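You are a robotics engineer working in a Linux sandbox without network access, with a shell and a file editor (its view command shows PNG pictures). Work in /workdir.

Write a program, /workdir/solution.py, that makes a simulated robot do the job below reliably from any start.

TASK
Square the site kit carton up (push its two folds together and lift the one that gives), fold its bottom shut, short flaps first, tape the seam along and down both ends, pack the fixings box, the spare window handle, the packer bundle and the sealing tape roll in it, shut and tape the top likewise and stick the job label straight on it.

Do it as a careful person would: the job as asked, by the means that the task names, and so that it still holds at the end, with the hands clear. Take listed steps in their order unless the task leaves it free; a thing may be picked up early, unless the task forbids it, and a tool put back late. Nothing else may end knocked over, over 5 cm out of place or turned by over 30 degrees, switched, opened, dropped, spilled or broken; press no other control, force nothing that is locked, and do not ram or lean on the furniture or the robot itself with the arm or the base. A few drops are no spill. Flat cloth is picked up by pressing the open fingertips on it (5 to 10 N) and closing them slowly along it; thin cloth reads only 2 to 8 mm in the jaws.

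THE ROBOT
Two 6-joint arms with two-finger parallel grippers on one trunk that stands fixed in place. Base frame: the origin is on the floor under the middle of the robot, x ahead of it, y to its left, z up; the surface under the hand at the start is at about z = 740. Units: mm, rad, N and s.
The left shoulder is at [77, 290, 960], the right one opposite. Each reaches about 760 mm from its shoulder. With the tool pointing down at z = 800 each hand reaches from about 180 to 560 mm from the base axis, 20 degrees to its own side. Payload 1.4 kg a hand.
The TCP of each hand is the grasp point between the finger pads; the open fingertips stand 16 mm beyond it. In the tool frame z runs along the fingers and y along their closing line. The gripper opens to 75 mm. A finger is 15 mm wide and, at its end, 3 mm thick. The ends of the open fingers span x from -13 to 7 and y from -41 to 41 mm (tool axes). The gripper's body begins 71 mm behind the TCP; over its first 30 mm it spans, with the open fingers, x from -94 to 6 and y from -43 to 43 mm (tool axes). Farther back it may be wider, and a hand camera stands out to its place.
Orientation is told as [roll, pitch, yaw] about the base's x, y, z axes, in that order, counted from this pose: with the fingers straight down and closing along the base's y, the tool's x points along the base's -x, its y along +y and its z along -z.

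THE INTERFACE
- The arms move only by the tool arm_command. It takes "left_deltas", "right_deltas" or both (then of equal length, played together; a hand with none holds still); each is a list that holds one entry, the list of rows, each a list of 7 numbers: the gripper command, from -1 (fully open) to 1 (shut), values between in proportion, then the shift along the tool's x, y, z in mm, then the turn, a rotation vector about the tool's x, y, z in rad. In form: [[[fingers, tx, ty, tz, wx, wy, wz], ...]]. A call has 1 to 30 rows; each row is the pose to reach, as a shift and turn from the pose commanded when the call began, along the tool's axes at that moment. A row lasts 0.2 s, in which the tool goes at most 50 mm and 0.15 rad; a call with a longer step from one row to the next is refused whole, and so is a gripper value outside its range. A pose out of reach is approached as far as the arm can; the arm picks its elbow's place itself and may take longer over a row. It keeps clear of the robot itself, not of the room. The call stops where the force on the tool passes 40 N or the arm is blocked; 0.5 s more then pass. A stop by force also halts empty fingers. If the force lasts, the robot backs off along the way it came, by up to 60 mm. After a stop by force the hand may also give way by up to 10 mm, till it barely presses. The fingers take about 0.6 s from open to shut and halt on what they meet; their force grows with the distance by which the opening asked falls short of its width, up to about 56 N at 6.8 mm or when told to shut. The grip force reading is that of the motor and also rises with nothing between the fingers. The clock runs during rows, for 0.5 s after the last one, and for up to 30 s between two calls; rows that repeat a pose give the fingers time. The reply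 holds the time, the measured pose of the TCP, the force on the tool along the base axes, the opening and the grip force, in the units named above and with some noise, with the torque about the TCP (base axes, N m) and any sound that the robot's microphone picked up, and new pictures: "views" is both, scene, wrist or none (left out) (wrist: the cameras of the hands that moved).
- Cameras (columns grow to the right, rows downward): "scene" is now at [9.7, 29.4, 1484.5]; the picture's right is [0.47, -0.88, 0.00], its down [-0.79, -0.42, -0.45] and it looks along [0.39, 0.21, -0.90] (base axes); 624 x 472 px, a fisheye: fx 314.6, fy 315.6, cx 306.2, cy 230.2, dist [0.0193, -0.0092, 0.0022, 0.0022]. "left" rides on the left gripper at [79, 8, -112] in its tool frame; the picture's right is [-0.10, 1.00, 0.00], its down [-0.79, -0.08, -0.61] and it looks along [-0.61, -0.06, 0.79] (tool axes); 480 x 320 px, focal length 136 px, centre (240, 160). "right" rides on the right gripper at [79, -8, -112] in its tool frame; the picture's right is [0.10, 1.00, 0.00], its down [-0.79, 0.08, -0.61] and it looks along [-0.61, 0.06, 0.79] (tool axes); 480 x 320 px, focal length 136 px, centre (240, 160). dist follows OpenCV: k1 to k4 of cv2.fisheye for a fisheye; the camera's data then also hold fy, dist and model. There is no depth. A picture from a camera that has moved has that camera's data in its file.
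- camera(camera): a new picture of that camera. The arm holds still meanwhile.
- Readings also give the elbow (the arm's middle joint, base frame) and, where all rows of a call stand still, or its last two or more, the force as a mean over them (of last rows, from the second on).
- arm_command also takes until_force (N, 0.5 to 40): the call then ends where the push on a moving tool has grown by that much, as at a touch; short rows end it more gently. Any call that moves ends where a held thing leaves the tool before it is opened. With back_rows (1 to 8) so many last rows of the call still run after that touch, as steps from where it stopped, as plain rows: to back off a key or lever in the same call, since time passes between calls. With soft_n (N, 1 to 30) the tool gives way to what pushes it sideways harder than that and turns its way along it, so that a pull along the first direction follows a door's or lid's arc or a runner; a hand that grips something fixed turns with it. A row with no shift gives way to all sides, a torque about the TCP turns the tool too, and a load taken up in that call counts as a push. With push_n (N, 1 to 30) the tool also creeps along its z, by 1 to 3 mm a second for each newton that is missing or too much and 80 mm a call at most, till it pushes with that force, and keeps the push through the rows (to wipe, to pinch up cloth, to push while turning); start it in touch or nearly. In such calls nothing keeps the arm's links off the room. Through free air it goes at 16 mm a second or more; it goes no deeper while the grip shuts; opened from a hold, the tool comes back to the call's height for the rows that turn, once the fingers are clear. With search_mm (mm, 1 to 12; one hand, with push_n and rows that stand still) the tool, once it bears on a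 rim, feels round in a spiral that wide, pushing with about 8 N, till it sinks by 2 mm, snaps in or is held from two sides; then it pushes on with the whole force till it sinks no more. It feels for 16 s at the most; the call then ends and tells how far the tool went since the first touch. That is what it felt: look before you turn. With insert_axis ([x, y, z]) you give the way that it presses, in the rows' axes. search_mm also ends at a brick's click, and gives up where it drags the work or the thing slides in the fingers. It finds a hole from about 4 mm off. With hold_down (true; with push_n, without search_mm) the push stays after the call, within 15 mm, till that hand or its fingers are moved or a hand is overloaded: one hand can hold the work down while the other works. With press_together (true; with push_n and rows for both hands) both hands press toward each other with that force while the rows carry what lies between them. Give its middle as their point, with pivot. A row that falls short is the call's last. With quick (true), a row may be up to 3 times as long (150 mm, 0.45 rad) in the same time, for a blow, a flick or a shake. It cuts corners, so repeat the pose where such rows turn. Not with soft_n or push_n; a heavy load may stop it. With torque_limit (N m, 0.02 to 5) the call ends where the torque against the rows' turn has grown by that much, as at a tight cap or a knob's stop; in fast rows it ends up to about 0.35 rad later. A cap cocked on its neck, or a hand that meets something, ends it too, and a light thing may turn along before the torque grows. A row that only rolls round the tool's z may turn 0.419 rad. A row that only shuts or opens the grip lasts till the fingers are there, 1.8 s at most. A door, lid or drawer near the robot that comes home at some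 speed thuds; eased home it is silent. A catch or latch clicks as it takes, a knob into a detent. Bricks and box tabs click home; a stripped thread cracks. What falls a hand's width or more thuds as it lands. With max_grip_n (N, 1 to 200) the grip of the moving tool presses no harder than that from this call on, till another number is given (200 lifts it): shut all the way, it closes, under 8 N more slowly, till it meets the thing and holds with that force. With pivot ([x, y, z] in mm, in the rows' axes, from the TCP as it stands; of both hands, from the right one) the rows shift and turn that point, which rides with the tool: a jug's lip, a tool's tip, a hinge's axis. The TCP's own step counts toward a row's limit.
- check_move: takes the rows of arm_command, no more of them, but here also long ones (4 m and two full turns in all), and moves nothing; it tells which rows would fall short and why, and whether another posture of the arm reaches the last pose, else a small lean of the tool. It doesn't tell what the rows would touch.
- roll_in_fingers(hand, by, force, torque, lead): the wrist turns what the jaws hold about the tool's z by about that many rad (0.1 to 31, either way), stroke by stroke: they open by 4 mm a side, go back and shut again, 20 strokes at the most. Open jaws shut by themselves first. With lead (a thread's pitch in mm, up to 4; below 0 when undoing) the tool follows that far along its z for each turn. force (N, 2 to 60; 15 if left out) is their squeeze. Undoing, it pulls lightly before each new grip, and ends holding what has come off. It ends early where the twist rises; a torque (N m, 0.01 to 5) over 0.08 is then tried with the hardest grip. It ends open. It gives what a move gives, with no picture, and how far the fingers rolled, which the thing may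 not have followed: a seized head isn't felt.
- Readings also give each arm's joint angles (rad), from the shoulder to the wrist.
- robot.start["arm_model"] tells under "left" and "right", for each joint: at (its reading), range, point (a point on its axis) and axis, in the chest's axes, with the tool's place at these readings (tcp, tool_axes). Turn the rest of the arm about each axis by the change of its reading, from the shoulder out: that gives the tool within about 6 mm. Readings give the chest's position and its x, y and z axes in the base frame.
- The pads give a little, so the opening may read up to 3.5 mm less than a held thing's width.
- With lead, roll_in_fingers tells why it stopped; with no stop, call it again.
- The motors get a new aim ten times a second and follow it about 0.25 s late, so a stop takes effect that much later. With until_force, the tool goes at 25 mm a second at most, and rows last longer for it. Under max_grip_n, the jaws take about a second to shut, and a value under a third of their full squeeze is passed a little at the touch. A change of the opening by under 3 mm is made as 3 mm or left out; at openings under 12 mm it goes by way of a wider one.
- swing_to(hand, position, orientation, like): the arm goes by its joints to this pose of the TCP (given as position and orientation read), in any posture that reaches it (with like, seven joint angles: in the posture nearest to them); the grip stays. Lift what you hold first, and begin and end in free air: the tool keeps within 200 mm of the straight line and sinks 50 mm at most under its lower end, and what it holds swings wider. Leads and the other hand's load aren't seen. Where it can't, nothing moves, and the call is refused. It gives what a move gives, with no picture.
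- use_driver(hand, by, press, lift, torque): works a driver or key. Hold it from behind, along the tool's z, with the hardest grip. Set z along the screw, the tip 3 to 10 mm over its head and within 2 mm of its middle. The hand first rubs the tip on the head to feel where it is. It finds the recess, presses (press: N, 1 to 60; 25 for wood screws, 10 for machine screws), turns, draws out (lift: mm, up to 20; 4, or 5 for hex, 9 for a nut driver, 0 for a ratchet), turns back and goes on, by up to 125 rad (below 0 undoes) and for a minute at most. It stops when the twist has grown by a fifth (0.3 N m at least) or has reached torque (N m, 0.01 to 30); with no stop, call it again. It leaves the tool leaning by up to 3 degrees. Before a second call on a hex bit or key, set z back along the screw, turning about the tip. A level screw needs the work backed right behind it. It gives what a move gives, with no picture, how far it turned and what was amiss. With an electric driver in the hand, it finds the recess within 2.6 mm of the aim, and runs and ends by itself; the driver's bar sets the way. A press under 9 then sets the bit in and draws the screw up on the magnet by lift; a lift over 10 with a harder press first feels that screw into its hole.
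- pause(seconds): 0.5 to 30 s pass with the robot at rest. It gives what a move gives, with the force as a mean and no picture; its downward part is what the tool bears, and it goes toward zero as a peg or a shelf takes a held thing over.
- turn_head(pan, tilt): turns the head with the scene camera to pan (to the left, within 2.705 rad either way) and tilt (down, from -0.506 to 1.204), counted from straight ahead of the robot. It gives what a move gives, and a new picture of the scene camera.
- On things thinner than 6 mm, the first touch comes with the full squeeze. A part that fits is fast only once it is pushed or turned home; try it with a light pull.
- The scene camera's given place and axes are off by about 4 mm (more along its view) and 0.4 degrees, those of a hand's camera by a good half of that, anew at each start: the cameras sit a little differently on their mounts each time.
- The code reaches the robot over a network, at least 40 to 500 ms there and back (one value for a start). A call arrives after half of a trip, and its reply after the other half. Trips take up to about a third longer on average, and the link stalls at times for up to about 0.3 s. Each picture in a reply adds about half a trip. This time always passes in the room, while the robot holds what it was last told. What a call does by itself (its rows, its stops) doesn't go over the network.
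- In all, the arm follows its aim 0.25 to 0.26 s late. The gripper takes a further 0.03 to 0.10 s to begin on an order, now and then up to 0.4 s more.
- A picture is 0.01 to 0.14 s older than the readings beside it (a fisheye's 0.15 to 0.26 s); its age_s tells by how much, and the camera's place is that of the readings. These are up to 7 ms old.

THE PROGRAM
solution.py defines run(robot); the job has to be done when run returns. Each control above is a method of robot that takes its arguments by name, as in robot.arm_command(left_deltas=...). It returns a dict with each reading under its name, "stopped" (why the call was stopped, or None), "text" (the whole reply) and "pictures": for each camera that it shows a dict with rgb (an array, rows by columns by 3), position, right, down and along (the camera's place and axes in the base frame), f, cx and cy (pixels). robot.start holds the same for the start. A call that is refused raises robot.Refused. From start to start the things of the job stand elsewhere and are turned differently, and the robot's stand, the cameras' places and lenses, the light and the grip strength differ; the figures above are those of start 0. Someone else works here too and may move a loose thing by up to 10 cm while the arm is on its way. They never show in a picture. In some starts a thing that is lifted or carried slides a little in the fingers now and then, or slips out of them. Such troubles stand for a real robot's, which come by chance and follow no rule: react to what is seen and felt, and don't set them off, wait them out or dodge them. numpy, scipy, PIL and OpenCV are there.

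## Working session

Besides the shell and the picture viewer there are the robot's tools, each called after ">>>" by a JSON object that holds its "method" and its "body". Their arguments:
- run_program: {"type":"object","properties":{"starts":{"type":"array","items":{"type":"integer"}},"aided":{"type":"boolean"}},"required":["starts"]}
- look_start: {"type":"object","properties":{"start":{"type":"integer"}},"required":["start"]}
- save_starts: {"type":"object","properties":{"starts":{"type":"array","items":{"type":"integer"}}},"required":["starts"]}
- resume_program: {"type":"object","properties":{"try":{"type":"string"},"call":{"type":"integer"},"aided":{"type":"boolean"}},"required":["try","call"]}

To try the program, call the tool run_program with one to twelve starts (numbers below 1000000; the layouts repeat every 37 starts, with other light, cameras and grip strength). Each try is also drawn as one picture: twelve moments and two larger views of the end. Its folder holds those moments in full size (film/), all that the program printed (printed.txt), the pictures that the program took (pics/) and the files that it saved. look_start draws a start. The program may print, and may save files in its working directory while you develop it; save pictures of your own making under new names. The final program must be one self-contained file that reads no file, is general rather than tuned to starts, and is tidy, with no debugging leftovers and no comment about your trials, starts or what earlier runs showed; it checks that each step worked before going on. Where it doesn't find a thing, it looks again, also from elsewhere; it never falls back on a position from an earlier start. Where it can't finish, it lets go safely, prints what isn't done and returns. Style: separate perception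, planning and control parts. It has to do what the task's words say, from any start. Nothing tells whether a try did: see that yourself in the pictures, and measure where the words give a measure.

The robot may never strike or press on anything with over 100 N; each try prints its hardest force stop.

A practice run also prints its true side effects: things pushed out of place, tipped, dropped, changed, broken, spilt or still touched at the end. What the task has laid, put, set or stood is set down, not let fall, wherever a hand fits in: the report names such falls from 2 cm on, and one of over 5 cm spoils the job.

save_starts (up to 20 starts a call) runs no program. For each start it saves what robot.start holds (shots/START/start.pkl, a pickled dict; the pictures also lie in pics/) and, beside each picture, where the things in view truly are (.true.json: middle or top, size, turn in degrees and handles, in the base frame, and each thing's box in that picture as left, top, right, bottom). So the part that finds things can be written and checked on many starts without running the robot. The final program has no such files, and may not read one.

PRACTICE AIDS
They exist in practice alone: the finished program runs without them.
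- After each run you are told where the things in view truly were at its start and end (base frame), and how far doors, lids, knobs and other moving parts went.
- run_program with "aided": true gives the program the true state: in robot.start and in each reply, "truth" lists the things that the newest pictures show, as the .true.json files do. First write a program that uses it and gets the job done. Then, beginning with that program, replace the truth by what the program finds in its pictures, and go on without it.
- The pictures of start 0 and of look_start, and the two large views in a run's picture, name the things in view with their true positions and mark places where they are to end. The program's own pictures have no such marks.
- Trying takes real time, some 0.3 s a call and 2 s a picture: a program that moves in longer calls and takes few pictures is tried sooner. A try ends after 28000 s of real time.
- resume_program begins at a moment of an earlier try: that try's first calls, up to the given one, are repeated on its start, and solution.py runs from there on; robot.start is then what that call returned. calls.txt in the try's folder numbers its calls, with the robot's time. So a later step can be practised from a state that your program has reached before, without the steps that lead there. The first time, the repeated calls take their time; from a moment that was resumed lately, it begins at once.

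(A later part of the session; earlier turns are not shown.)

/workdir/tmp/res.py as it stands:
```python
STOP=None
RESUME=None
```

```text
truly, at the end (base frame, mm): site kit carton middle [442.0, -239.0, 742.0], turned 26.0 degrees; fixings box middle [371.0, 378.0, 756.0], turned 7.0 degrees; site kit carton inside top [460.0, -277.0, 818.0], turned 26.0 degrees; spare window handle middle [388.0, 305.0, 749.0], turned 0.0 degrees; packer bundle middle [494.0, 391.0, 752.0], turned 5.0 degrees; sealing tape roll middle [493.0, 320.0, 750.0], turned -164.0 degrees; job label middle [657.0, 30.0, 815.0], turned -87.0 degrees
truly, parts that move: site kit carton left top flap turns from 90 (shut) to 0 (open) degrees: 0 at the start, 0 to 0 on the way, 0 at the end; site kit carton left wall turns from 90 (shut) to 0 (open) degrees: 2 at the start, 2 to 2 on the way, 2 at the end; site kit carton front top flap turns from 90 (shut) to 0 (open) degrees: 0 at the start, 0 to 0 on the way, 0 at the end; site kit carton left bottom flap turns from 90 (shut) to 0 (open) degrees: 0 at the start, 0 to 0 on the way, 0 at the end; site kit carton front bottom flap turns from 90 (shut) to 0 (open) degrees: 0 at the start, 0 to 0 on the way, 0 at the end; site kit carton back top flap turns from 90 (shut) to 0 (open) degrees: 0 at the start, 0 to 0 on the way, 0 at the end; site kit carton back wall turns from 90 (shut) to 0 (open) degrees: 178 at the start, 178 to 178 on the way, 178 at the end; site kit carton back bottom flap turns from 90 (shut) to 0 (open) degrees: 0 at the start, 0 to 0 on the way, 0 at the end
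#136 FAILED in 1 make room PicklingError("Can't pickle <class '<run_path>.Kind'>: import of module '<run_path>' failed")
    pickle.dump(dict(state(job),at=k),open('ck_%d.pkl'%k,'wb'))

start 193: the program ran to its end; ended at 332 s after 128 calls; force stops 0; side effects: none; picture: runs/076_start193/film.png
truly, at the start (base frame, mm): site kit carton middle [397.0, -279.0, 742.0], turned -66.0 degrees; fixings box middle [409.0, -76.0, 756.0], turned -4.0 degrees; site kit carton inside top [359.0, -296.0, 818.0], turned -66.0 degrees; spare window handle middle [449.0, 60.0, 749.0], turned 95.0 degrees; packer bundle middle [594.0, 82.0, 752.0], turned -109.0 degrees; sealing tape roll middle [363.0, 79.0, 750.0], turned -78.0 degrees; job label middle [550.0, -71.0, 815.0], turned -103.0 degrees; site kit carton front bottom flap middle [318.0, -314.0, 742.0], turned to 0.0 degrees (shut 90.0, open 0.0); site kit carton left bottom flap middle [308.0, -280.0, 748.0], turned to 0.0 degrees (shut 90.0, open 0.0); site kit carton back bottom flap middle [379.0, -451.0, 751.0], turned to 0.0 degrees (shut 90.0, open 0.0); site kit carton left wall middle [383.0, -247.0, 748.0], turned to 2.0 degrees (shut 90.0, open 0.0); site kit carton back wall middle [458.0, -416.0, 751.0], turned to 178.0 degrees (shut 90.0, open 0.0); site kit carton left top flap middle [459.0, -214.0, 748.0], turned to 0.0 degrees (shut 90.0, open 0.0); site kit carton front top flap middle [477.0, -244.0, 742.0], turned to 0.0 degrees (shut 90.0, open 0.0); site kit carton back top flap middle [537.0, -382.0, 751.0], turned to 0.0 degrees (shut 90.0, open 0.0); red tape gun middle [501.0, -683.0, 769.0], turned 33.0 degrees
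truly, at the end (base frame, mm): site kit carton middle [397.0, -279.0, 742.0], turned -66.0 degrees; fixings box middle [332.0, 283.0, 756.0], turned -1.0 degrees; site kit carton inside top [359.0, -296.0, 818.0], turned -66.0 degrees; spare window handle middle [338.0, 208.0, 749.0], turned -9.0 degrees; packer bundle middle [449.0, 289.0, 754.0], turned 180.0 degrees; sealing tape roll middle [455.0, 220.0, 750.0], turned -79.0 degrees; job label middle [550.0, -71.0, 815.0], turned -103.0 degrees; site kit carton back bottom flap middle [379.0, -451.0, 751.0], turned to 0.0 degrees (shut 90.0, open 0.0); site kit carton front bottom flap middle [318.0, -314.0, 742.0], turned to 0.0 degrees (shut 90.0, open 0.0); site kit carton left bottom flap middle [308.0, -280.0, 748.0], turned to 0.0 degrees (shut 90.0, open 0.0); site kit carton back wall middle [458.0, -416.0, 751.0], turned to 178.0 degrees (shut 90.0, open 0.0)
truly, parts that move: site kit carton front bottom flap turns from 90 (shut) to 0 (open) degrees: 0 at the start, 0 to 0 on the way, 0 at the end; site kit carton left bottom flap turns from 90 (shut) to 0 (open) degrees: 0 at the start, 0 to 0 on the way, 0 at the end; site kit carton back bottom flap turns from 90 (shut) to 0 (open) degrees: 0 at the start, 0 to 0 on the way, 0 at the end; site kit carton left wall turns from 90 (shut) to 0 (open) degrees: 2 at the start, 2 to 2 on the way, 2 at the end; site kit carton back wall turns from 90 (shut) to 0 (open) degrees: 178 at the start, 178 to 178 on the way, 178 at the end; site kit carton left top flap turns from 90 (shut) to 0 (open) degrees: 0 at the start, 0 to 0 on the way, 0 at the end; site kit carton front top flap turns from 90 (shut) to 0 (open) degrees: 0 at the start, 0 to 0 on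 the way, 0 at the end; site kit carton back top flap turns from 90 (shut) to 0 (open) degrees: 0 at the start, 0 to 0 on the way, 0 at the end
#82 TROUBLE the packer bundle is not in the jaws
#128 FAILED in 1 make room PicklingError("Can't pickle <class '<run_path>.Kind'>: import of module '<run_path>' failed")
    pickle.dump(dict(state(job),at=k),open('ck_%d.pkl'%k,'wb'))

start 196: the program ran to its end; ended at 271 s after 119 calls; force stops 0; side effects: none; picture: runs/076_start196/film.png
truly, at the start (base frame, mm): site kit carton middle [516.0, -266.0, 742.0], turned -66.0 degrees; fixings box middle [587.0, -21.0, 756.0], turned -55.0 degrees; site kit carton inside top [478.0, -283.0, 818.0], turned -66.0 degrees; spare window handle middle [540.0, 174.0, 749.0], turned 96.0 degrees; packer bundle middle [417.0, -29.0, 752.0], turned 63.0 degrees; sealing tape roll middle [417.0, 115.0, 750.0], turned -149.0 degrees; job label middle [729.0, 16.0, 815.0], turned -62.0 degrees; site kit carton left bottom flap middle [426.0, -268.0, 748.0], turned to 0.0 degrees (shut 90.0, open 0.0); site kit carton front bottom flap middle [437.0, -301.0, 742.0], turned to 0.0 degrees (shut 90.0, open 0.0); site kit carton left wall middle [501.0, -234.0, 748.0], turned to 2.0 degrees (shut 90.0, open 0.0); site kit carton back bottom flap middle [499.0, -438.0, 751.0], turned to 0.0 degrees (shut 90.0, open 0.0); site kit carton left top flap middle [576.0, -199.0, 748.0], turned to 0.0 degrees (shut 90.0, open 0.0); site kit carton back wall middle [578.0, -402.0, 751.0], turned to 178.0 degrees (shut 90.0, open 0.0); site kit carton back top flap middle [657.0, -366.0, 751.0], turned to 0.0 degrees (shut 90.0, open 0.0)
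truly, at the end (base frame, mm): site kit carton middle [516.0, -266.0, 742.0], turned -66.0 degrees; fixings box middle [421.0, 333.0, 756.0], turned 1.0 degrees; site kit carton inside top [478.0, -283.0, 818.0], turned -66.0 degrees; spare window handle middle [436.0, 261.0, 749.0], turned -3.0 degrees; packer bundle middle [532.0, 198.0, 752.0], turned -4.0 degrees; sealing tape roll middle [515.0, 333.0, 750.0], turned -148.0 degrees; job label middle [729.0, 16.0, 815.0], turned -62.0 degrees
truly, parts that move: site kit carton left bottom flap turns from 90 (shut) to 0 (open) degrees: 0 at the start, 0 to 0 on the way, 0 at the end; site kit carton front bottom flap turns from 90 (shut) to 0 (open) degrees: 0 at the start, 0 to 0 on the way, 0 at the end; site kit carton left wall turns from 90 (shut) to 0 (open) degrees: 2 at the start, 2 to 2 on the way, 2 at the end; site kit carton back bottom flap turns from 90 (shut) to 0 (open) degrees: 0 at the start, 0 to 0 on the way, 0 at the end; site kit carton left top flap turns from 90 (shut) to 0 (open) degrees: 0 at the start, 0 to 0 on the way, 0 at the end; site kit carton back wall turns from 90 (shut) to 0 (open) degrees: 178 at the start, 178 to 178 on the way, 178 at the end; site kit carton back top flap turns from 90 (shut) to 0 (open) degrees: 0 at the start, 0 to 0 on the way, 0 at the end; site kit carton front top flap turns from 90 (shut) to 0 (open) degrees: 0 at the start, 0 to 0 on the way, 0 at the end
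#76 TROUBLE the packer bundle has been moved
#119 FAILED in 1 make room PicklingError("Can't pickle <class '<run_path>.Kind'>: import of module '<run_path>' failed")
    pickle.dump(dict(state(job),at=k),open('ck_%d.pkl'%k,'wb'))

start 202: the program ran to its end; ended at 312 s after 142 calls; force stops 0; side effects: none; picture: runs/076_start202/film.png
truly, at the start (base frame, mm): fixings box middle [417.0, 210.0, 756.0], turned -91.0 degrees; site kit carton inside top [488.0, -125.0, 818.0], turned -90.0 degrees; spare window handle middle [568.0, 222.0, 749.0], turned 34.0 degrees; packer bundle middle [736.0, 14.0, 752.0], turned 155.0 degrees; sealing tape roll middle [606.0, 68.0, 750.0], turned -92.0 degrees; job label middle [710.0, 130.0, 815.0], turned -90.0 degrees; site kit carton front bottom flap middle [444.0, -125.0, 742.0], turned to 0.0 degrees (shut 90.0, open 0.0); site kit carton left bottom flap middle [448.0, -90.0, 748.0], turned to 0.0 degrees (shut 90.0, open 0.0); site kit carton back bottom flap middle [444.0, -275.0, 751.0], turned to 0.0 degrees (shut 90.0, open 0.0); site kit carton left wall middle [530.0, -90.0, 748.0], turned to 2.0 degrees (shut 90.0, open 0.0); site kit carton back wall middle [530.0, -275.0, 751.0], turned to 178.0 degrees (shut 90.0, open 0.0); site kit carton left top flap middle [612.0, -90.0, 748.0], turned to 0.0 degrees (shut 90.0, open 0.0); site kit carton back top flap middle [616.0, -275.0, 751.0], turned to 0.0 degrees (shut 90.0, open 0.0)
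truly, at the end (base frame, mm): site kit carton middle [530.0, -125.0, 742.0], turned -90.0 degrees; fixings box middle [425.0, 395.0, 756.0], turned 7.0 degrees; site kit carton inside top [488.0, -125.0, 818.0], turned -90.0 degrees; spare window handle middle [567.0, 399.0, 749.0], turned 6.0 degrees; packer bundle middle [486.0, 334.0, 752.0], turned -177.0 degrees; sealing tape roll middle [386.0, 312.0, 750.0], turned -93.0 degrees; job label middle [710.0, 130.0, 815.0], turned -90.0 degrees
truly, parts that move: site kit carton front bottom flap turns from 90 (shut) to 0 (open) degrees: 0 at the start, 0 to 0 on the way, 0 at the end; site kit carton left bottom flap turns from 90 (shut) to 0 (open) degrees: 0 at the start, 0 to 0 on the way, 0 at the end; site kit carton back bottom flap turns from 90 (shut) to 0 (open) degrees: 0 at the start, 0 to 0 on the way, 0 at the end; site kit carton left wall turns from 90 (shut) to 0 (open) degrees: 2 at the start, 2 to 2 on the way, 2 at the end; site kit carton back wall turns from 90 (shut) to 0 (open) degrees: 178 at the start, 178 to 178 on the way, 178 at the end; site kit carton left top flap turns from 90 (shut) to 0 (open) degrees: 0 at the start, 0 to 0 on the way, 0 at the end; site kit carton back top flap turns from 90 (shut) to 0 (open) degrees: 0 at the start, 0 to 0 on the way, 0 at the end; site kit carton front top flap turns from 90 (shut) to 0 (open) degrees: 0 at the start, 0 to 0 on the way, 0 at the end
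#142 FAILED in 1 make room PicklingError("Can't pickle <class '<run_path>.Kind'>: import of module '<run_path>' failed")
    pickle.dump(dict(state(job),at=k),open('ck_%d.pkl'%k,'wb'))

start 207: the program ran to its end; ended at 378 s after 151 calls; force stops 0; side effects: none; picture: runs/076_start207/film.png
truly, at the start (base frame, mm): site kit carton middle [444.0, -271.0, 742.0], turned -71.0 degrees; fixings box middle [371.0, -84.0, 756.0], turned 175.0 degrees; site kit carton inside top [404.0, -285.0, 818.0], turned -71.0 degrees; spare window handle middle [510.0, 2.0, 749.0], turned 169.0 degrees; packer bundle middle [537.0, 137.0, 752.0], turned 41.0 degrees; sealing tape roll middle [367.0, 29.0, 750.0], turned -143.0 degrees; job label middle [673.0, -56.0, 815.0], turned -81.0 degrees; site kit carton left bottom flap middle [354.0, -265.0, 748.0], turned to 0.0 degrees (shut 90.0, open 0.0); site kit carton front bottom flap middle [362.0, -300.0, 742.0], turned to 0.0 degrees (shut 90.0, open 0.0); site kit carton left wall middle [432.0, -238.0, 748.0], turned to 2.0 degrees (shut 90.0, open 0.0); site kit carton left top flap middle [510.0, -211.0, 748.0], turned to 0.0 degrees (shut 90.0, open 0.0); site kit carton front top flap middle [525.0, -243.0, 742.0], turned to 0.0 degrees (shut 90.0, open 0.0); site kit carton back bottom flap middle [411.0, -441.0, 751.0], turned to 0.0 degrees (shut 90.0, open 0.0); site kit carton back wall middle [493.0, -413.0, 751.0], turned to 178.0 degrees (shut 90.0, open 0.0); site kit carton back top flap middle [575.0, -385.0, 751.0], turned to 0.0 degrees (shut 90.0, open 0.0)
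truly, at the end (base frame, mm): fixings box middle [377.0, 282.0, 756.0], turned 178.0 degrees; site kit carton inside top [404.0, -285.0, 818.0], turned -71.0 degrees; spare window handle middle [482.0, 218.0, 749.0], turned -8.0 degrees; packer bundle middle [501.0, 298.0, 752.0], turned 0.0 degrees; sealing tape roll middle [352.0, 206.0, 750.0], turned -153.0 degrees; job label middle [673.0, -56.0, 815.0], turned -81.0 degrees; site kit carton back bottom flap middle [411.0, -441.0, 751.0], turned to 0.0 degrees (shut 90.0, open 0.0); site kit carton front bottom flap middle [362.0, -300.0, 742.0], turned to 0.0 degrees (shut 90.0, open 0.0)
truly, parts that move: site kit carton left bottom flap turns from 90 (shut) to 0 (open) degrees: 0 at the start, 0 to 0 on the way, 0 at the end; site kit carton front bottom flap turns from 90 (shut) to 0 (open) degrees: 0 at the start, 0 to 0 on the way, 0 at the end; site kit carton left wall turns from 90 (shut) to 0 (open) degrees: 2 at the start, 2 to 2 on the way, 2 at the end; site kit carton left top flap turns from 90 (shut) to 0 (open) degrees: 0 at the start, 0 to 0 on the way, 0 at the end; site kit carton front top flap turns from 90 (shut) to 0 (open) degrees: 0 at the start, 0 to 0 on the way, 0 at the end; site kit carton back bottom flap turns from 90 (shut) to 0 (open) degrees: 0 at the start, 0 to 0 on the way, 0 at the end; site kit carton back wall turns from 90 (shut) to 0 (open) degrees: 178 at the start, 178 to 178 on the way, 178 at the end; site kit carton back top flap turns from 90 (shut) to 0 (open) degrees: 0 at the start, 0 to 0 on the way, 0 at the end
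#103 TROUBLE the window handle is not in the jaws
#151 FAILED in 1 make room PicklingError("Can't pickle <class '<run_path>.Kind'>: import of module '<run_path>' failed")
    pickle.dump(dict(state(job),at=k),open('ck_%d.pkl'%k,'wb'))

start 208: the program ran to its end; ended at 288 s after 113 calls; force stops 0; side effects: none; picture: runs/076_start208/film.png
truly, at the start (base frame, mm): site kit carton middle [427.0, -237.0, 742.0], turned -99.0 degrees; fixings box middle [346.0, 15.0, 756.0], turned -40.0 degrees; site kit carton inside top [385.0, -230.0, 818.0], turned -99.0 degrees; spare window handle middle [506.0, 10.0, 749.0], turned -98.0 degrees; packer bundle middle [319.0, 144.0, 752.0], turned 62.0 degrees; sealing tape roll middle [459.0, 134.0, 750.0], turned -19.0 degrees; job label middle [617.0, 25.0, 815.0], turned -98.0 degrees; site kit carton left bottom flap middle [350.0, -190.0, 748.0], turned to 0.0 degrees (shut 90.0, open 0.0); site kit carton front bottom flap middle [341.0, -224.0, 742.0], turned to 0.0 degrees (shut 90.0, open 0.0); site kit carton left wall middle [432.0, -202.0, 748.0], turned to 2.0 degrees (shut 90.0, open 0.0); site kit carton back bottom flap middle [318.0, -372.0, 751.0], turned to 0.0 degrees (shut 90.0, open 0.0); site kit carton back wall middle [404.0, -385.0, 751.0], turned to 178.0 degrees (shut 90.0, open 0.0); site kit carton left top flap middle [513.0, -215.0, 748.0], turned to 0.0 degrees (shut 90.0, open 0.0); site kit carton back top flap middle [489.0, -398.0, 751.0], turned to 0.0 degrees (shut 90.0, open 0.0)
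truly, at the end (base frame, mm): site kit carton middle [427.0, -237.0, 742.0], turned -99.0 degrees; fixings box middle [325.0, 337.0, 756.0], turned 4.0 degrees; site kit carton inside top [385.0, -230.0, 818.0], turned -99.0 degrees; spare window handle middle [458.0, 346.0, 749.0], turned 2.0 degrees; packer bundle middle [323.0, 266.0, 752.0], turned -4.0 degrees; sealing tape roll middle [419.0, 273.0, 750.0], turned -17.0 degrees; job label middle [617.0, 25.0, 815.0], turned -98.0 degrees; site kit carton back bottom flap middle [318.0, -372.0, 751.0], turned to 0.0 degrees (shut 90.0, open 0.0); site kit carton back wall middle [404.0, -385.0, 751.0], turned to 178.0 degrees (shut 90.0, open 0.0)
truly, parts that move: site kit carton left bottom flap turns from 90 (shut) to 0 (open) degrees: 0 at the start, 0 to 0 on the way, 0 at the end; site kit carton front bottom flap turns from 90 (shut) to 0 (open) degrees: 0 at the start, 0 to 0 on the way, 0 at the end; site kit carton left wall turns from 90 (shut) to 0 (open) degrees: 2 at the start, 2 to 2 on the way, 2 at the end; site kit carton back bottom flap turns from 90 (shut) to 0 (open) degrees: 0 at the start, 0 to 0 on the way, 0 at the end; site kit carton back wall turns from 90 (shut) to 0 (open) degrees: 178 at the start, 178 to 178 on the way, 178 at the end; site kit carton left top flap turns from 90 (shut) to 0 (open) degrees: 0 at the start, 0 to 0 on the way, 0 at the end; site kit carton back top flap turns from 90 (shut) to 0 (open) degrees: 0 at the start, 0 to 0 on the way, 0 at the end; site kit carton front top flap turns from 90 (shut) to 0 (open) degrees: 0 at the start, 0 to 0 on the way, 0 at the end
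#113 FAILED in 1 make room PicklingError("Can't pickle <class '<run_path>.Kind'>: import of module '<run_path>' failed")
    pickle.dump(dict(state(job),at=k),open('ck_%d.pkl'%k,'wb'))

start 211: the program ran to its end; ended at 358 s after 170 calls; force stops 0; side effects: none; picture: runs/076_start211/film.png
truly, at the start (base frame, mm): site kit carton middle [351.0, -251.0, 742.0], turned -87.0 degrees; fixings box middle [439.0, 176.0, 756.0], turned 174.0 degrees; site kit carton inside top [309.0, -253.0, 818.0], turned -87.0 degrees; spare window handle middle [550.0, -176.0, 749.0], turned 18.0 degrees; packer bundle middle [347.0, 26.0, 752.0], turned -171.0 degrees; sealing tape roll middle [256.0, 152.0, 750.0], turned -27.0 degrees; job label middle [580.0, 52.0, 815.0], turned -72.0 degrees; site kit carton left wall middle [349.0, -216.0, 748.0], turned to 2.0 degrees (shut 90.0, open 0.0); site kit carton left bottom flap middle [267.0, -221.0, 748.0], turned to 0.0 degrees (shut 90.0, open 0.0); site kit carton front bottom flap middle [265.0, -256.0, 742.0], turned to 0.0 degrees (shut 90.0, open 0.0); site kit carton left top flap middle [431.0, -211.0, 748.0], turned to 0.0 degrees (shut 90.0, open 0.0); site kit carton front top flap middle [437.0, -246.0, 742.0], turned to 0.0 degrees (shut 90.0, open 0.0); site kit carton back wall middle [359.0, -401.0, 751.0], turned to 178.0 degrees (shut 90.0, open 0.0); site kit carton back bottom flap middle [273.0, -406.0, 751.0], turned to 0.0 degrees (shut 90.0, open 0.0); site kit carton back top flap middle [446.0, -396.0, 751.0], turned to 0.0 degrees (shut 90.0, open 0.0); label feeder middle [605.0, 61.0, 777.0], turned -72.0 degrees
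truly, at the end (base frame, mm): fixings box middle [287.0, 334.0, 756.0], turned -176.0 degrees; site kit carton inside top [306.0, -255.0, 819.0], turned -86.0 degrees; spare window handle middle [290.0, 226.0, 749.0], turned -8.0 degrees; packer bundle middle [410.0, 340.0, 752.0], turned -176.0 degrees; sealing tape roll middle [380.0, 270.0, 750.0], turned -71.0 degrees; job label middle [580.0, 52.0, 815.0], turned -72.0 degrees; site kit carton back bottom flap middle [273.0, -408.0, 751.0], turned to 0.0 degrees (shut 90.0, open 0.0); site kit carton back wall middle [359.0, -401.0, 751.0], turned to 178.0 degrees (shut 90.0, open 0.0); site kit carton front bottom flap middle [262.0, -258.0, 742.0], turned to 0.0 degrees (shut 90.0, open 0.0); site kit carton back top flap middle [446.0, -395.0, 751.0], turned to 0.0 degrees (shut 90.0, open 0.0)
truly, parts that move: site kit carton left wall turns from 90 (shut) to 0 (open) degrees: 2 at the start, 2 to 2 on the way, 2 at the end; site kit carton left bottom flap turns from 90 (shut) to 0 (open) degrees: 0 at the start, 0 to 0 on the way, 0 at the end; site kit carton front bottom flap turns from 90 (shut) to 0 (open) degrees: 0 at the start, 0 to 0 on the way, 0 at the end; site kit carton left top flap turns from 90 (shut) to 0 (open) degrees: 0 at the start, 0 to 0.4 on the way, 0.4 at the end; site kit carton front top flap turns from 90 (shut) to 0 (open) degrees: 0 at the start, 0 to 0 on the way, -0 at the end; site kit carton back wall turns from 90 (shut) to 0 (open) degrees: 178 at the start, 178 to 178 on the way, 178 at the end; site kit carton back bottom flap turns from 90 (shut) to 0 (open) degrees: 0 at the start, 0 to 0 on the way, 0 at the end; site kit carton back top flap turns from 90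 (shut) to 0 (open) degrees: 0 at the start, 0 to 0 on the way, 0 at the end
#88 TROUBLE what the right hand holds does not go down
#170 FAILED in 1 make room PicklingError("Can't pickle <class '<run_path>.Kind'>: import of module '<run_path>' failed")
    pickle.dump(dict(state(job),at=k),open('ck_%d.pkl'%k,'wb'))

start 216: the program ran to its end; ended at 223 s after 108 calls; force stops 0; side effects: none; picture: runs/076_start216/film.png
truly, at the start (base frame, mm): fixings box middle [289.0, 47.0, 756.0], turned -141.0 degrees; site kit carton inside top [387.0, -312.0, 818.0], turned 7.0 degrees; spare window handle middle [406.0, 17.0, 749.0], turned -105.0 degrees; packer bundle middle [365.0, 251.0, 752.0], turned -37.0 degrees; sealing tape roll middle [484.0, 147.0, 750.0], turned -176.0 degrees; job label middle [545.0, 13.0, 815.0], turned -91.0 degrees; site kit carton left wall middle [348.0, -274.0, 748.0], turned to 2.0 degrees (shut 90.0, open 0.0); site kit carton left top flap middle [338.0, -192.0, 748.0], turned to 0.0 degrees (shut 90.0, open 0.0); site kit carton front top flap middle [373.0, -184.0, 742.0], turned to 0.0 degrees (shut 90.0, open 0.0); site kit carton left bottom flap middle [357.0, -356.0, 748.0], turned to 0.0 degrees (shut 90.0, open 0.0); site kit carton front bottom flap middle [392.0, -356.0, 742.0], turned to 0.0 degrees (shut 90.0, open 0.0); site kit carton back wall middle [531.0, -253.0, 751.0], turned to 178.0 degrees (shut 90.0, open 0.0); site kit carton back top flap middle [522.0, -167.0, 751.0], turned to 0.0 degrees (shut 90.0, open 0.0); site kit carton back bottom flap middle [541.0, -339.0, 751.0], turned to 0.0 degrees (shut 90.0, open 0.0); site kit carton right top flap middle [557.0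, -167.0, 744.0], turned to -0.0 degrees (shut 90.0, open 0.0); red tape gun middle [474.0, -513.0, 769.0], turned 22.0 degrees
truly, at the end (base frame, mm): fixings box middle [409.0, 334.0, 756.0], turned -177.0 degrees; site kit carton inside top [387.0, -312.0, 818.0], turned 7.0 degrees; spare window handle middle [286.0, 225.0, 749.0], turned -10.0 degrees; packer bundle middle [365.0, 251.0, 752.0], turned -37.0 degrees; sealing tape roll middle [515.0, 334.0, 750.0], turned -169.0 degrees; job label middle [545.0, 13.0, 815.0], turned -91.0 degrees; site kit carton left bottom flap middle [357.0, -356.0, 748.0], turned to 0.0 degrees (shut 90.0, open 0.0); site kit carton front bottom flap middle [392.0, -356.0, 742.0], turned to 0.0 degrees (shut 90.0, open 0.0); red tape gun middle [474.0, -513.0, 769.0], turned 22.0 degrees
truly, parts that move: site kit carton left wall turns from 90 (shut) to 0 (open) degrees: 2 at the start, 2 to 2 on the way, 2 at the end; site kit carton left top flap turns from 90 (shut) to 0 (open) degrees: 0 at the start, 0 to 0 on the way, 0 at the end; site kit carton front top flap turns from 90 (shut) to 0 (open) degrees: 0 at the start, 0 to 0 on the way, 0 at the end; site kit carton left bottom flap turns from 90 (shut) to 0 (open) degrees: 0 at the start, 0 to 0 on the way, 0 at the end; site kit carton front bottom flap turns from 90 (shut) to 0 (open) degrees: 0 at the start, 0 to 0 on the way, 0 at the end; site kit carton back wall turns from 90 (shut) to 0 (open) degrees: 178 at the start, 178 to 178 on the way, 178 at the end; site kit carton back top flap turns from 90 (shut) to 0 (open) degrees: 0 at the start, 0 to 0 on the way, 0 at the end; site kit carton back bottom flap turns from 90 (shut) to 0 (open) degrees: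 0 at the start, 0 to 0 on the way, 0 at the end
#60 TROUBLE stopped in row 5 (left hand): the held thing left the tool; the commanded pose is now the measured one
#108 FAILED in 1 make room PicklingError("Can't pickle <class '<run_path>.Kind'>: import of module '<run_path>' failed")
    pickle.dump(dict(state(job),at=k),open('ck_%d.pkl'%k,'wb'))

start 218: the program ran to its end; ended at 291 s after 140 calls; force stops 0; side effects: none; picture: runs/076_start218/film.png
truly, at the start (base frame, mm): fixings box middle [427.0, -51.0, 756.0], turned 178.0 degrees; site kit carton inside top [523.0, -228.0, 818.0], turned -125.0 degrees; spare window handle middle [541.0, 84.0, 749.0], turned 176.0 degrees; packer bundle middle [570.0, 174.0, 752.0], turned -31.0 degrees; sealing tape roll middle [413.0, 70.0, 750.0], turned 38.0 degrees; job label middle [686.0, 85.0, 815.0], turned -93.0 degrees; site kit carton back bottom flap middle [402.0, -326.0, 751.0], turned to 0.0 degrees (shut 90.0, open 0.0); site kit carton right bottom flap middle [385.0, -357.0, 744.0], turned to -0.0 degrees (shut 90.0, open 0.0); site kit carton front bottom flap middle [487.0, -203.0, 742.0], turned to 0.0 degrees (shut 90.0, open 0.0); site kit carton left bottom flap middle [510.0, -176.0, 748.0], turned to 0.0 degrees (shut 90.0, open 0.0); site kit carton back wall middle [473.0, -375.0, 751.0], turned to 178.0 degrees (shut 90.0, open 0.0); site kit carton left wall middle [578.0, -223.0, 748.0], turned to 2.0 degrees (shut 90.0, open 0.0); site kit carton back top flap middle [544.0, -424.0, 751.0], turned to 0.0 degrees (shut 90.0, open 0.0)
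truly, at the end (base frame, mm): fixings box middle [413.0, 334.0, 756.0], turned -178.0 degrees; site kit carton inside top [523.0, -228.0, 818.0], turned -125.0 degrees; spare window handle middle [503.0, 249.0, 749.0], turned -4.0 degrees; packer bundle middle [541.0, 346.0, 752.0], turned 0.0 degrees; sealing tape roll middle [392.0, 249.0, 750.0], turned 34.0 degrees; job label middle [686.0, 85.0, 815.0], turned -93.0 degrees; site kit carton right bottom flap middle [385.0, -357.0, 744.0], turned to -0.0 degrees (shut 90.0, open 0.0)
truly, parts that move: site kit carton back bottom flap turns from 90 (shut) to 0 (open) degrees: 0 at the start, 0 to 0 on the way, 0 at the end; site kit carton right bottom flap turns from 90 (shut) to 0 (open) degrees: -0 at the start, -0 to -0 on the way, -0 at the end; site kit carton front bottom flap turns from 90 (shut) to 0 (open) degrees: 0 at the start, 0 to 0 on the way, 0 at the end; site kit carton left bottom flap turns from 90 (shut) to 0 (open) degrees: 0 at the start, 0 to 0 on the way, 0 at the end; site kit carton back wall turns from 90 (shut) to 0 (open) degrees: 178 at the start, 178 to 178 on the way, 178 at the end; site kit carton left wall turns from 90 (shut) to 0 (open) degrees: 2 at the start, 2 to 2 on the way, 2 at the end; site kit carton back top flap turns from 90 (shut) to 0 (open) degrees: 0 at the start, 0 to 0 on the way, 0 at the end; site kit carton left top flap turns from 90 (shut) to 0 (open) degrees: 0 at the start, 0 to 0 on the way, 0 at the end
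#140 FAILED in 1 make room PicklingError("Can't pickle <class '<run_path>.Kind'>: import of module '<run_path>' failed")
    pickle.dump(dict(state(job),at=k),open('ck_%d.pkl'%k,'wb'))
```

```bash
cd /workdir && ls && wc -l prog/* && cat build.sh && cat prog/90_dev.py && cat prog/95_exp.py
```

```text
__pycache__
build.sh
dry.py
exp.py
exp_gunpick.py
exp_sq.py
exp_tape1.py
exp_tape2.py
exp_tape3.py
exp_turn.py
mk.sh
mont.py
n.sh
pics
prog
runs
sheet.py
shots
solution.py
src
start0
tmp
tools_mont.py
tools_tab.py
    36 prog/00_head.py
   158 prog/10_geometry.py
   156 prog/20_arm.py
   151 prog/30_things.py
   404 prog/40_camera.py
   310 prog/45_moves.py
   538 prog/50_plan.py
   228 prog/60_control.py
   280 prog/65_skills.py
   450 prog/70_job.py
    63 prog/90_dev.py
    32 prog/95_exp.py
  2806 total
#!/bin/sh
# build.sh final | build.sh dev [STOP [RUN CK]]
if [ "$1" = final ]; then cat prog/[0-8]*.py > solution.py; exit; fi
python3 - "$@" <<'P' > tmp/res.py
import sys,glob,pickle
print('STOP=%s'%(sys.argv[2] if len(sys.argv)>2 else None))
if len(sys.argv)>4:
    r=sorted(glob.glob('runs/%s*'%sys.argv[3]))[-1]; b=open(r+'/ck_%s.pkl'%sys.argv[4],'rb').read()
    print('RESUME=%r'%b); print(r,'call',pickle.loads(b)['n'],file=sys.stderr)
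else: print('RESUME=None')
P
cat prog/[0-9]*.py tmp/res.py > solution.py; python3 -m py_compile solution.py
import pickle, traceback, time
np.set_printoptions(precision=1, suppress=True, linewidth=170)
ALLKINDS={k:v for k,v in list(globals().items()) if isinstance(v,Kind)}
def plain(x):
    if isinstance(x,Kind): return ('#kind',[k for k,v in ALLKINDS.items() if v is x][0])
    if isinstance(x,tuple) and hasattr(x,'_fields'): return ('#nt',type(x).__name__,[plain(v) for v in x])
    if isinstance(x,Camera): return ('#cam',plain(x.pose),x.focal,x.centre,x.distortion)
    if isinstance(x,dict): return {k:plain(v) for k,v in x.items() if k not in ('pictures','robot','arms','eyes','skills','arm_model','text')}
    if isinstance(x,(list,tuple)): return type(x)(plain(v) for v in x)
    return x
def fancy(x):
    if isinstance(x,tuple) and len(x) and isinstance(x[0],str) and x[0][:1]=='#':
        if x[0]=='#kind': return ALLKINDS[x[1]]
        if x[0]=='#cam': return Camera(fancy(x[1]),*x[2:])
        return globals()[x[1]](*[fancy(v) for v in x[2]])
    if isinstance(x,dict): return {k:fancy(v) for k,v in x.items()}
    if isinstance(x,(list,tuple)): return type(x)(fancy(v) for v in x)
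    return x
class Spy:
    def __init__(s,robot): s.r=robot; s.start=robot.start; s.Refused=robot.Refused; s.n=0; s.T={}; s.calls=[]; s.pics=[]; s.notes=[]; s.job=None; s.raw=None
    def __getattr__(s,name):
        def call(**k):
            r=getattr(s.r,name)(**k); s.n+=1; s.raw=r
            for t in r.get('truth') or []: s.T[t['name'].replace('site kit carton ','')]=t
            if 'left_position' in r:
                import sys; f=sys._getframe(1); st=[]
                while f: st.append('%s:%d'%(f.f_code.co_name,f.f_lineno)); f=f.f_back
                s.calls.append(dict(n=s.n,name=name,stack=st[:8],reply=plain({a:b for a,b in r.items() if a!='truth'})))
            return r
        return call
SPY=None
def note(*a):
    SPY.notes.append('#%d '%SPY.n+' '.join('%.2f'%x if isinstance(x,float) else str(x) for x in a))
def say(*a): note(*a); print(SPY.notes[-1])
_take=Eyes.take
def take(self,name):
    p,g=_take(self,name); j=SPY.job
    flush()
    SPY.pics.append(dict(n=SPY.n,cam=name,png=cv2.imencode('.png',np.asarray(SPY.raw['pictures'][name]['rgb'],np.uint8),[cv2.IMWRITE_PNG_COMPRESSION,1])[1],picture=p,given=plain(g),things=plain(j.things),bench=plain(j.bench),truth=SPY.raw.get('truth'),step=SPY.step,q={h:self.arms.joints(h) for h in SIDE},read=plain({h:self.arms.read(h) for h in SIDE}),cal=plain(self.arms.calibration)))
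    return p,g
Eyes.take=take
def state(job): return plain(dict(job=vars(job),A=vars(job.arms),E=vars(job.eyes),n=SPY.n,T=SPY.T))
def flush():
    while SPY.pics:
        e=SPY.pics.pop()
        with open('pics.bin','ab') as f: pickle.dump(dict(e,picture=None,camera=plain(e['picture'].camera),balls=e['picture'].arms,tint=e['picture'].tint),f)
def dump():
    flush(); pickle.dump(dict(calls=SPY.calls,notes=SPY.notes),open('log.pkl','wb')); open('notes.txt','w').write('\n'.join(SPY.notes)+'\n')
def run(robot):
    global SPY
    SPY=Spy(robot); job=SPY.job=Job(SPY); at=None; SPY.step=''
    if RESUME:
        d=fancy(pickle.loads(RESUME)); vars(job).update(d['job']); vars(job.arms).update(d['A']); vars(job.eyes).update(d['E']); SPY.n=d['n']; SPY.T=d['T']; at=d['at']
    try:
        for k,(name,step) in enumerate(dev_steps(job)):
            if at is not None and k<=at: continue
            SPY.step=name; t0=time.process_time(); job.attempt(step,TRIES); note('== %d %s'%(k,name),'cpu',time.process_time()-t0,'clock',job.arms.reply['clock'])
            pickle.dump(dict(state(job),at=k),open('ck_%d.pkl'%k,'wb'))
            if STOP is not None and k>=STOP: break
        say('ended after',k,name)
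    except Exception as e:
        say('FAILED in',k,name,repr(e)); note(traceback.format_exc()); print(traceback.format_exc().splitlines()[-3])
    finally: dump()
TRIES=4
def dev_steps(job): return job.steps()
_follow=Skills.follow
def follow(self,paths,step=6.0,stay=0):
    n=max(len(p) for p in paths.values())
    if SPY.step not in FILM or n<7 or n>15: return _follow(self,paths,step,stay)
    for k in range(0,n,2):
        m=_follow(self,{h:p[min(k,len(p)-1):k+2] for h,p in paths.items()},step,stay if k>=n-2 else 0)
        SPY.job.eyes.take('scene')
    return m
Skills.follow=follow
FILM=[]
_go=Taping.go
def go(self,*a,**k):
    _go(self,*a,**k)
    SPY.k=SPY.k+1 if 'k' in vars(SPY) else 1
    if SNAP and SPY.k%SNAP==0: SPY.job.eyes.take('scene')
Taping.go=go
SNAP=6

_bend=Skills.bend_flaps
def bend(self,on_flap,*a):
    f=self.follow; k=[0]
    def fo(*a,**kw):
        r=f(*a,**kw); k[0]+=1
        if BSNAP and k[0]%BSNAP==0: SPY.job.eyes.take('scene')
        return r
    self.follow=fo
    try: return _bend(self,on_flap,*a)
    finally: del self.follow
Skills.bend_flaps=bend
BSNAP=3
```

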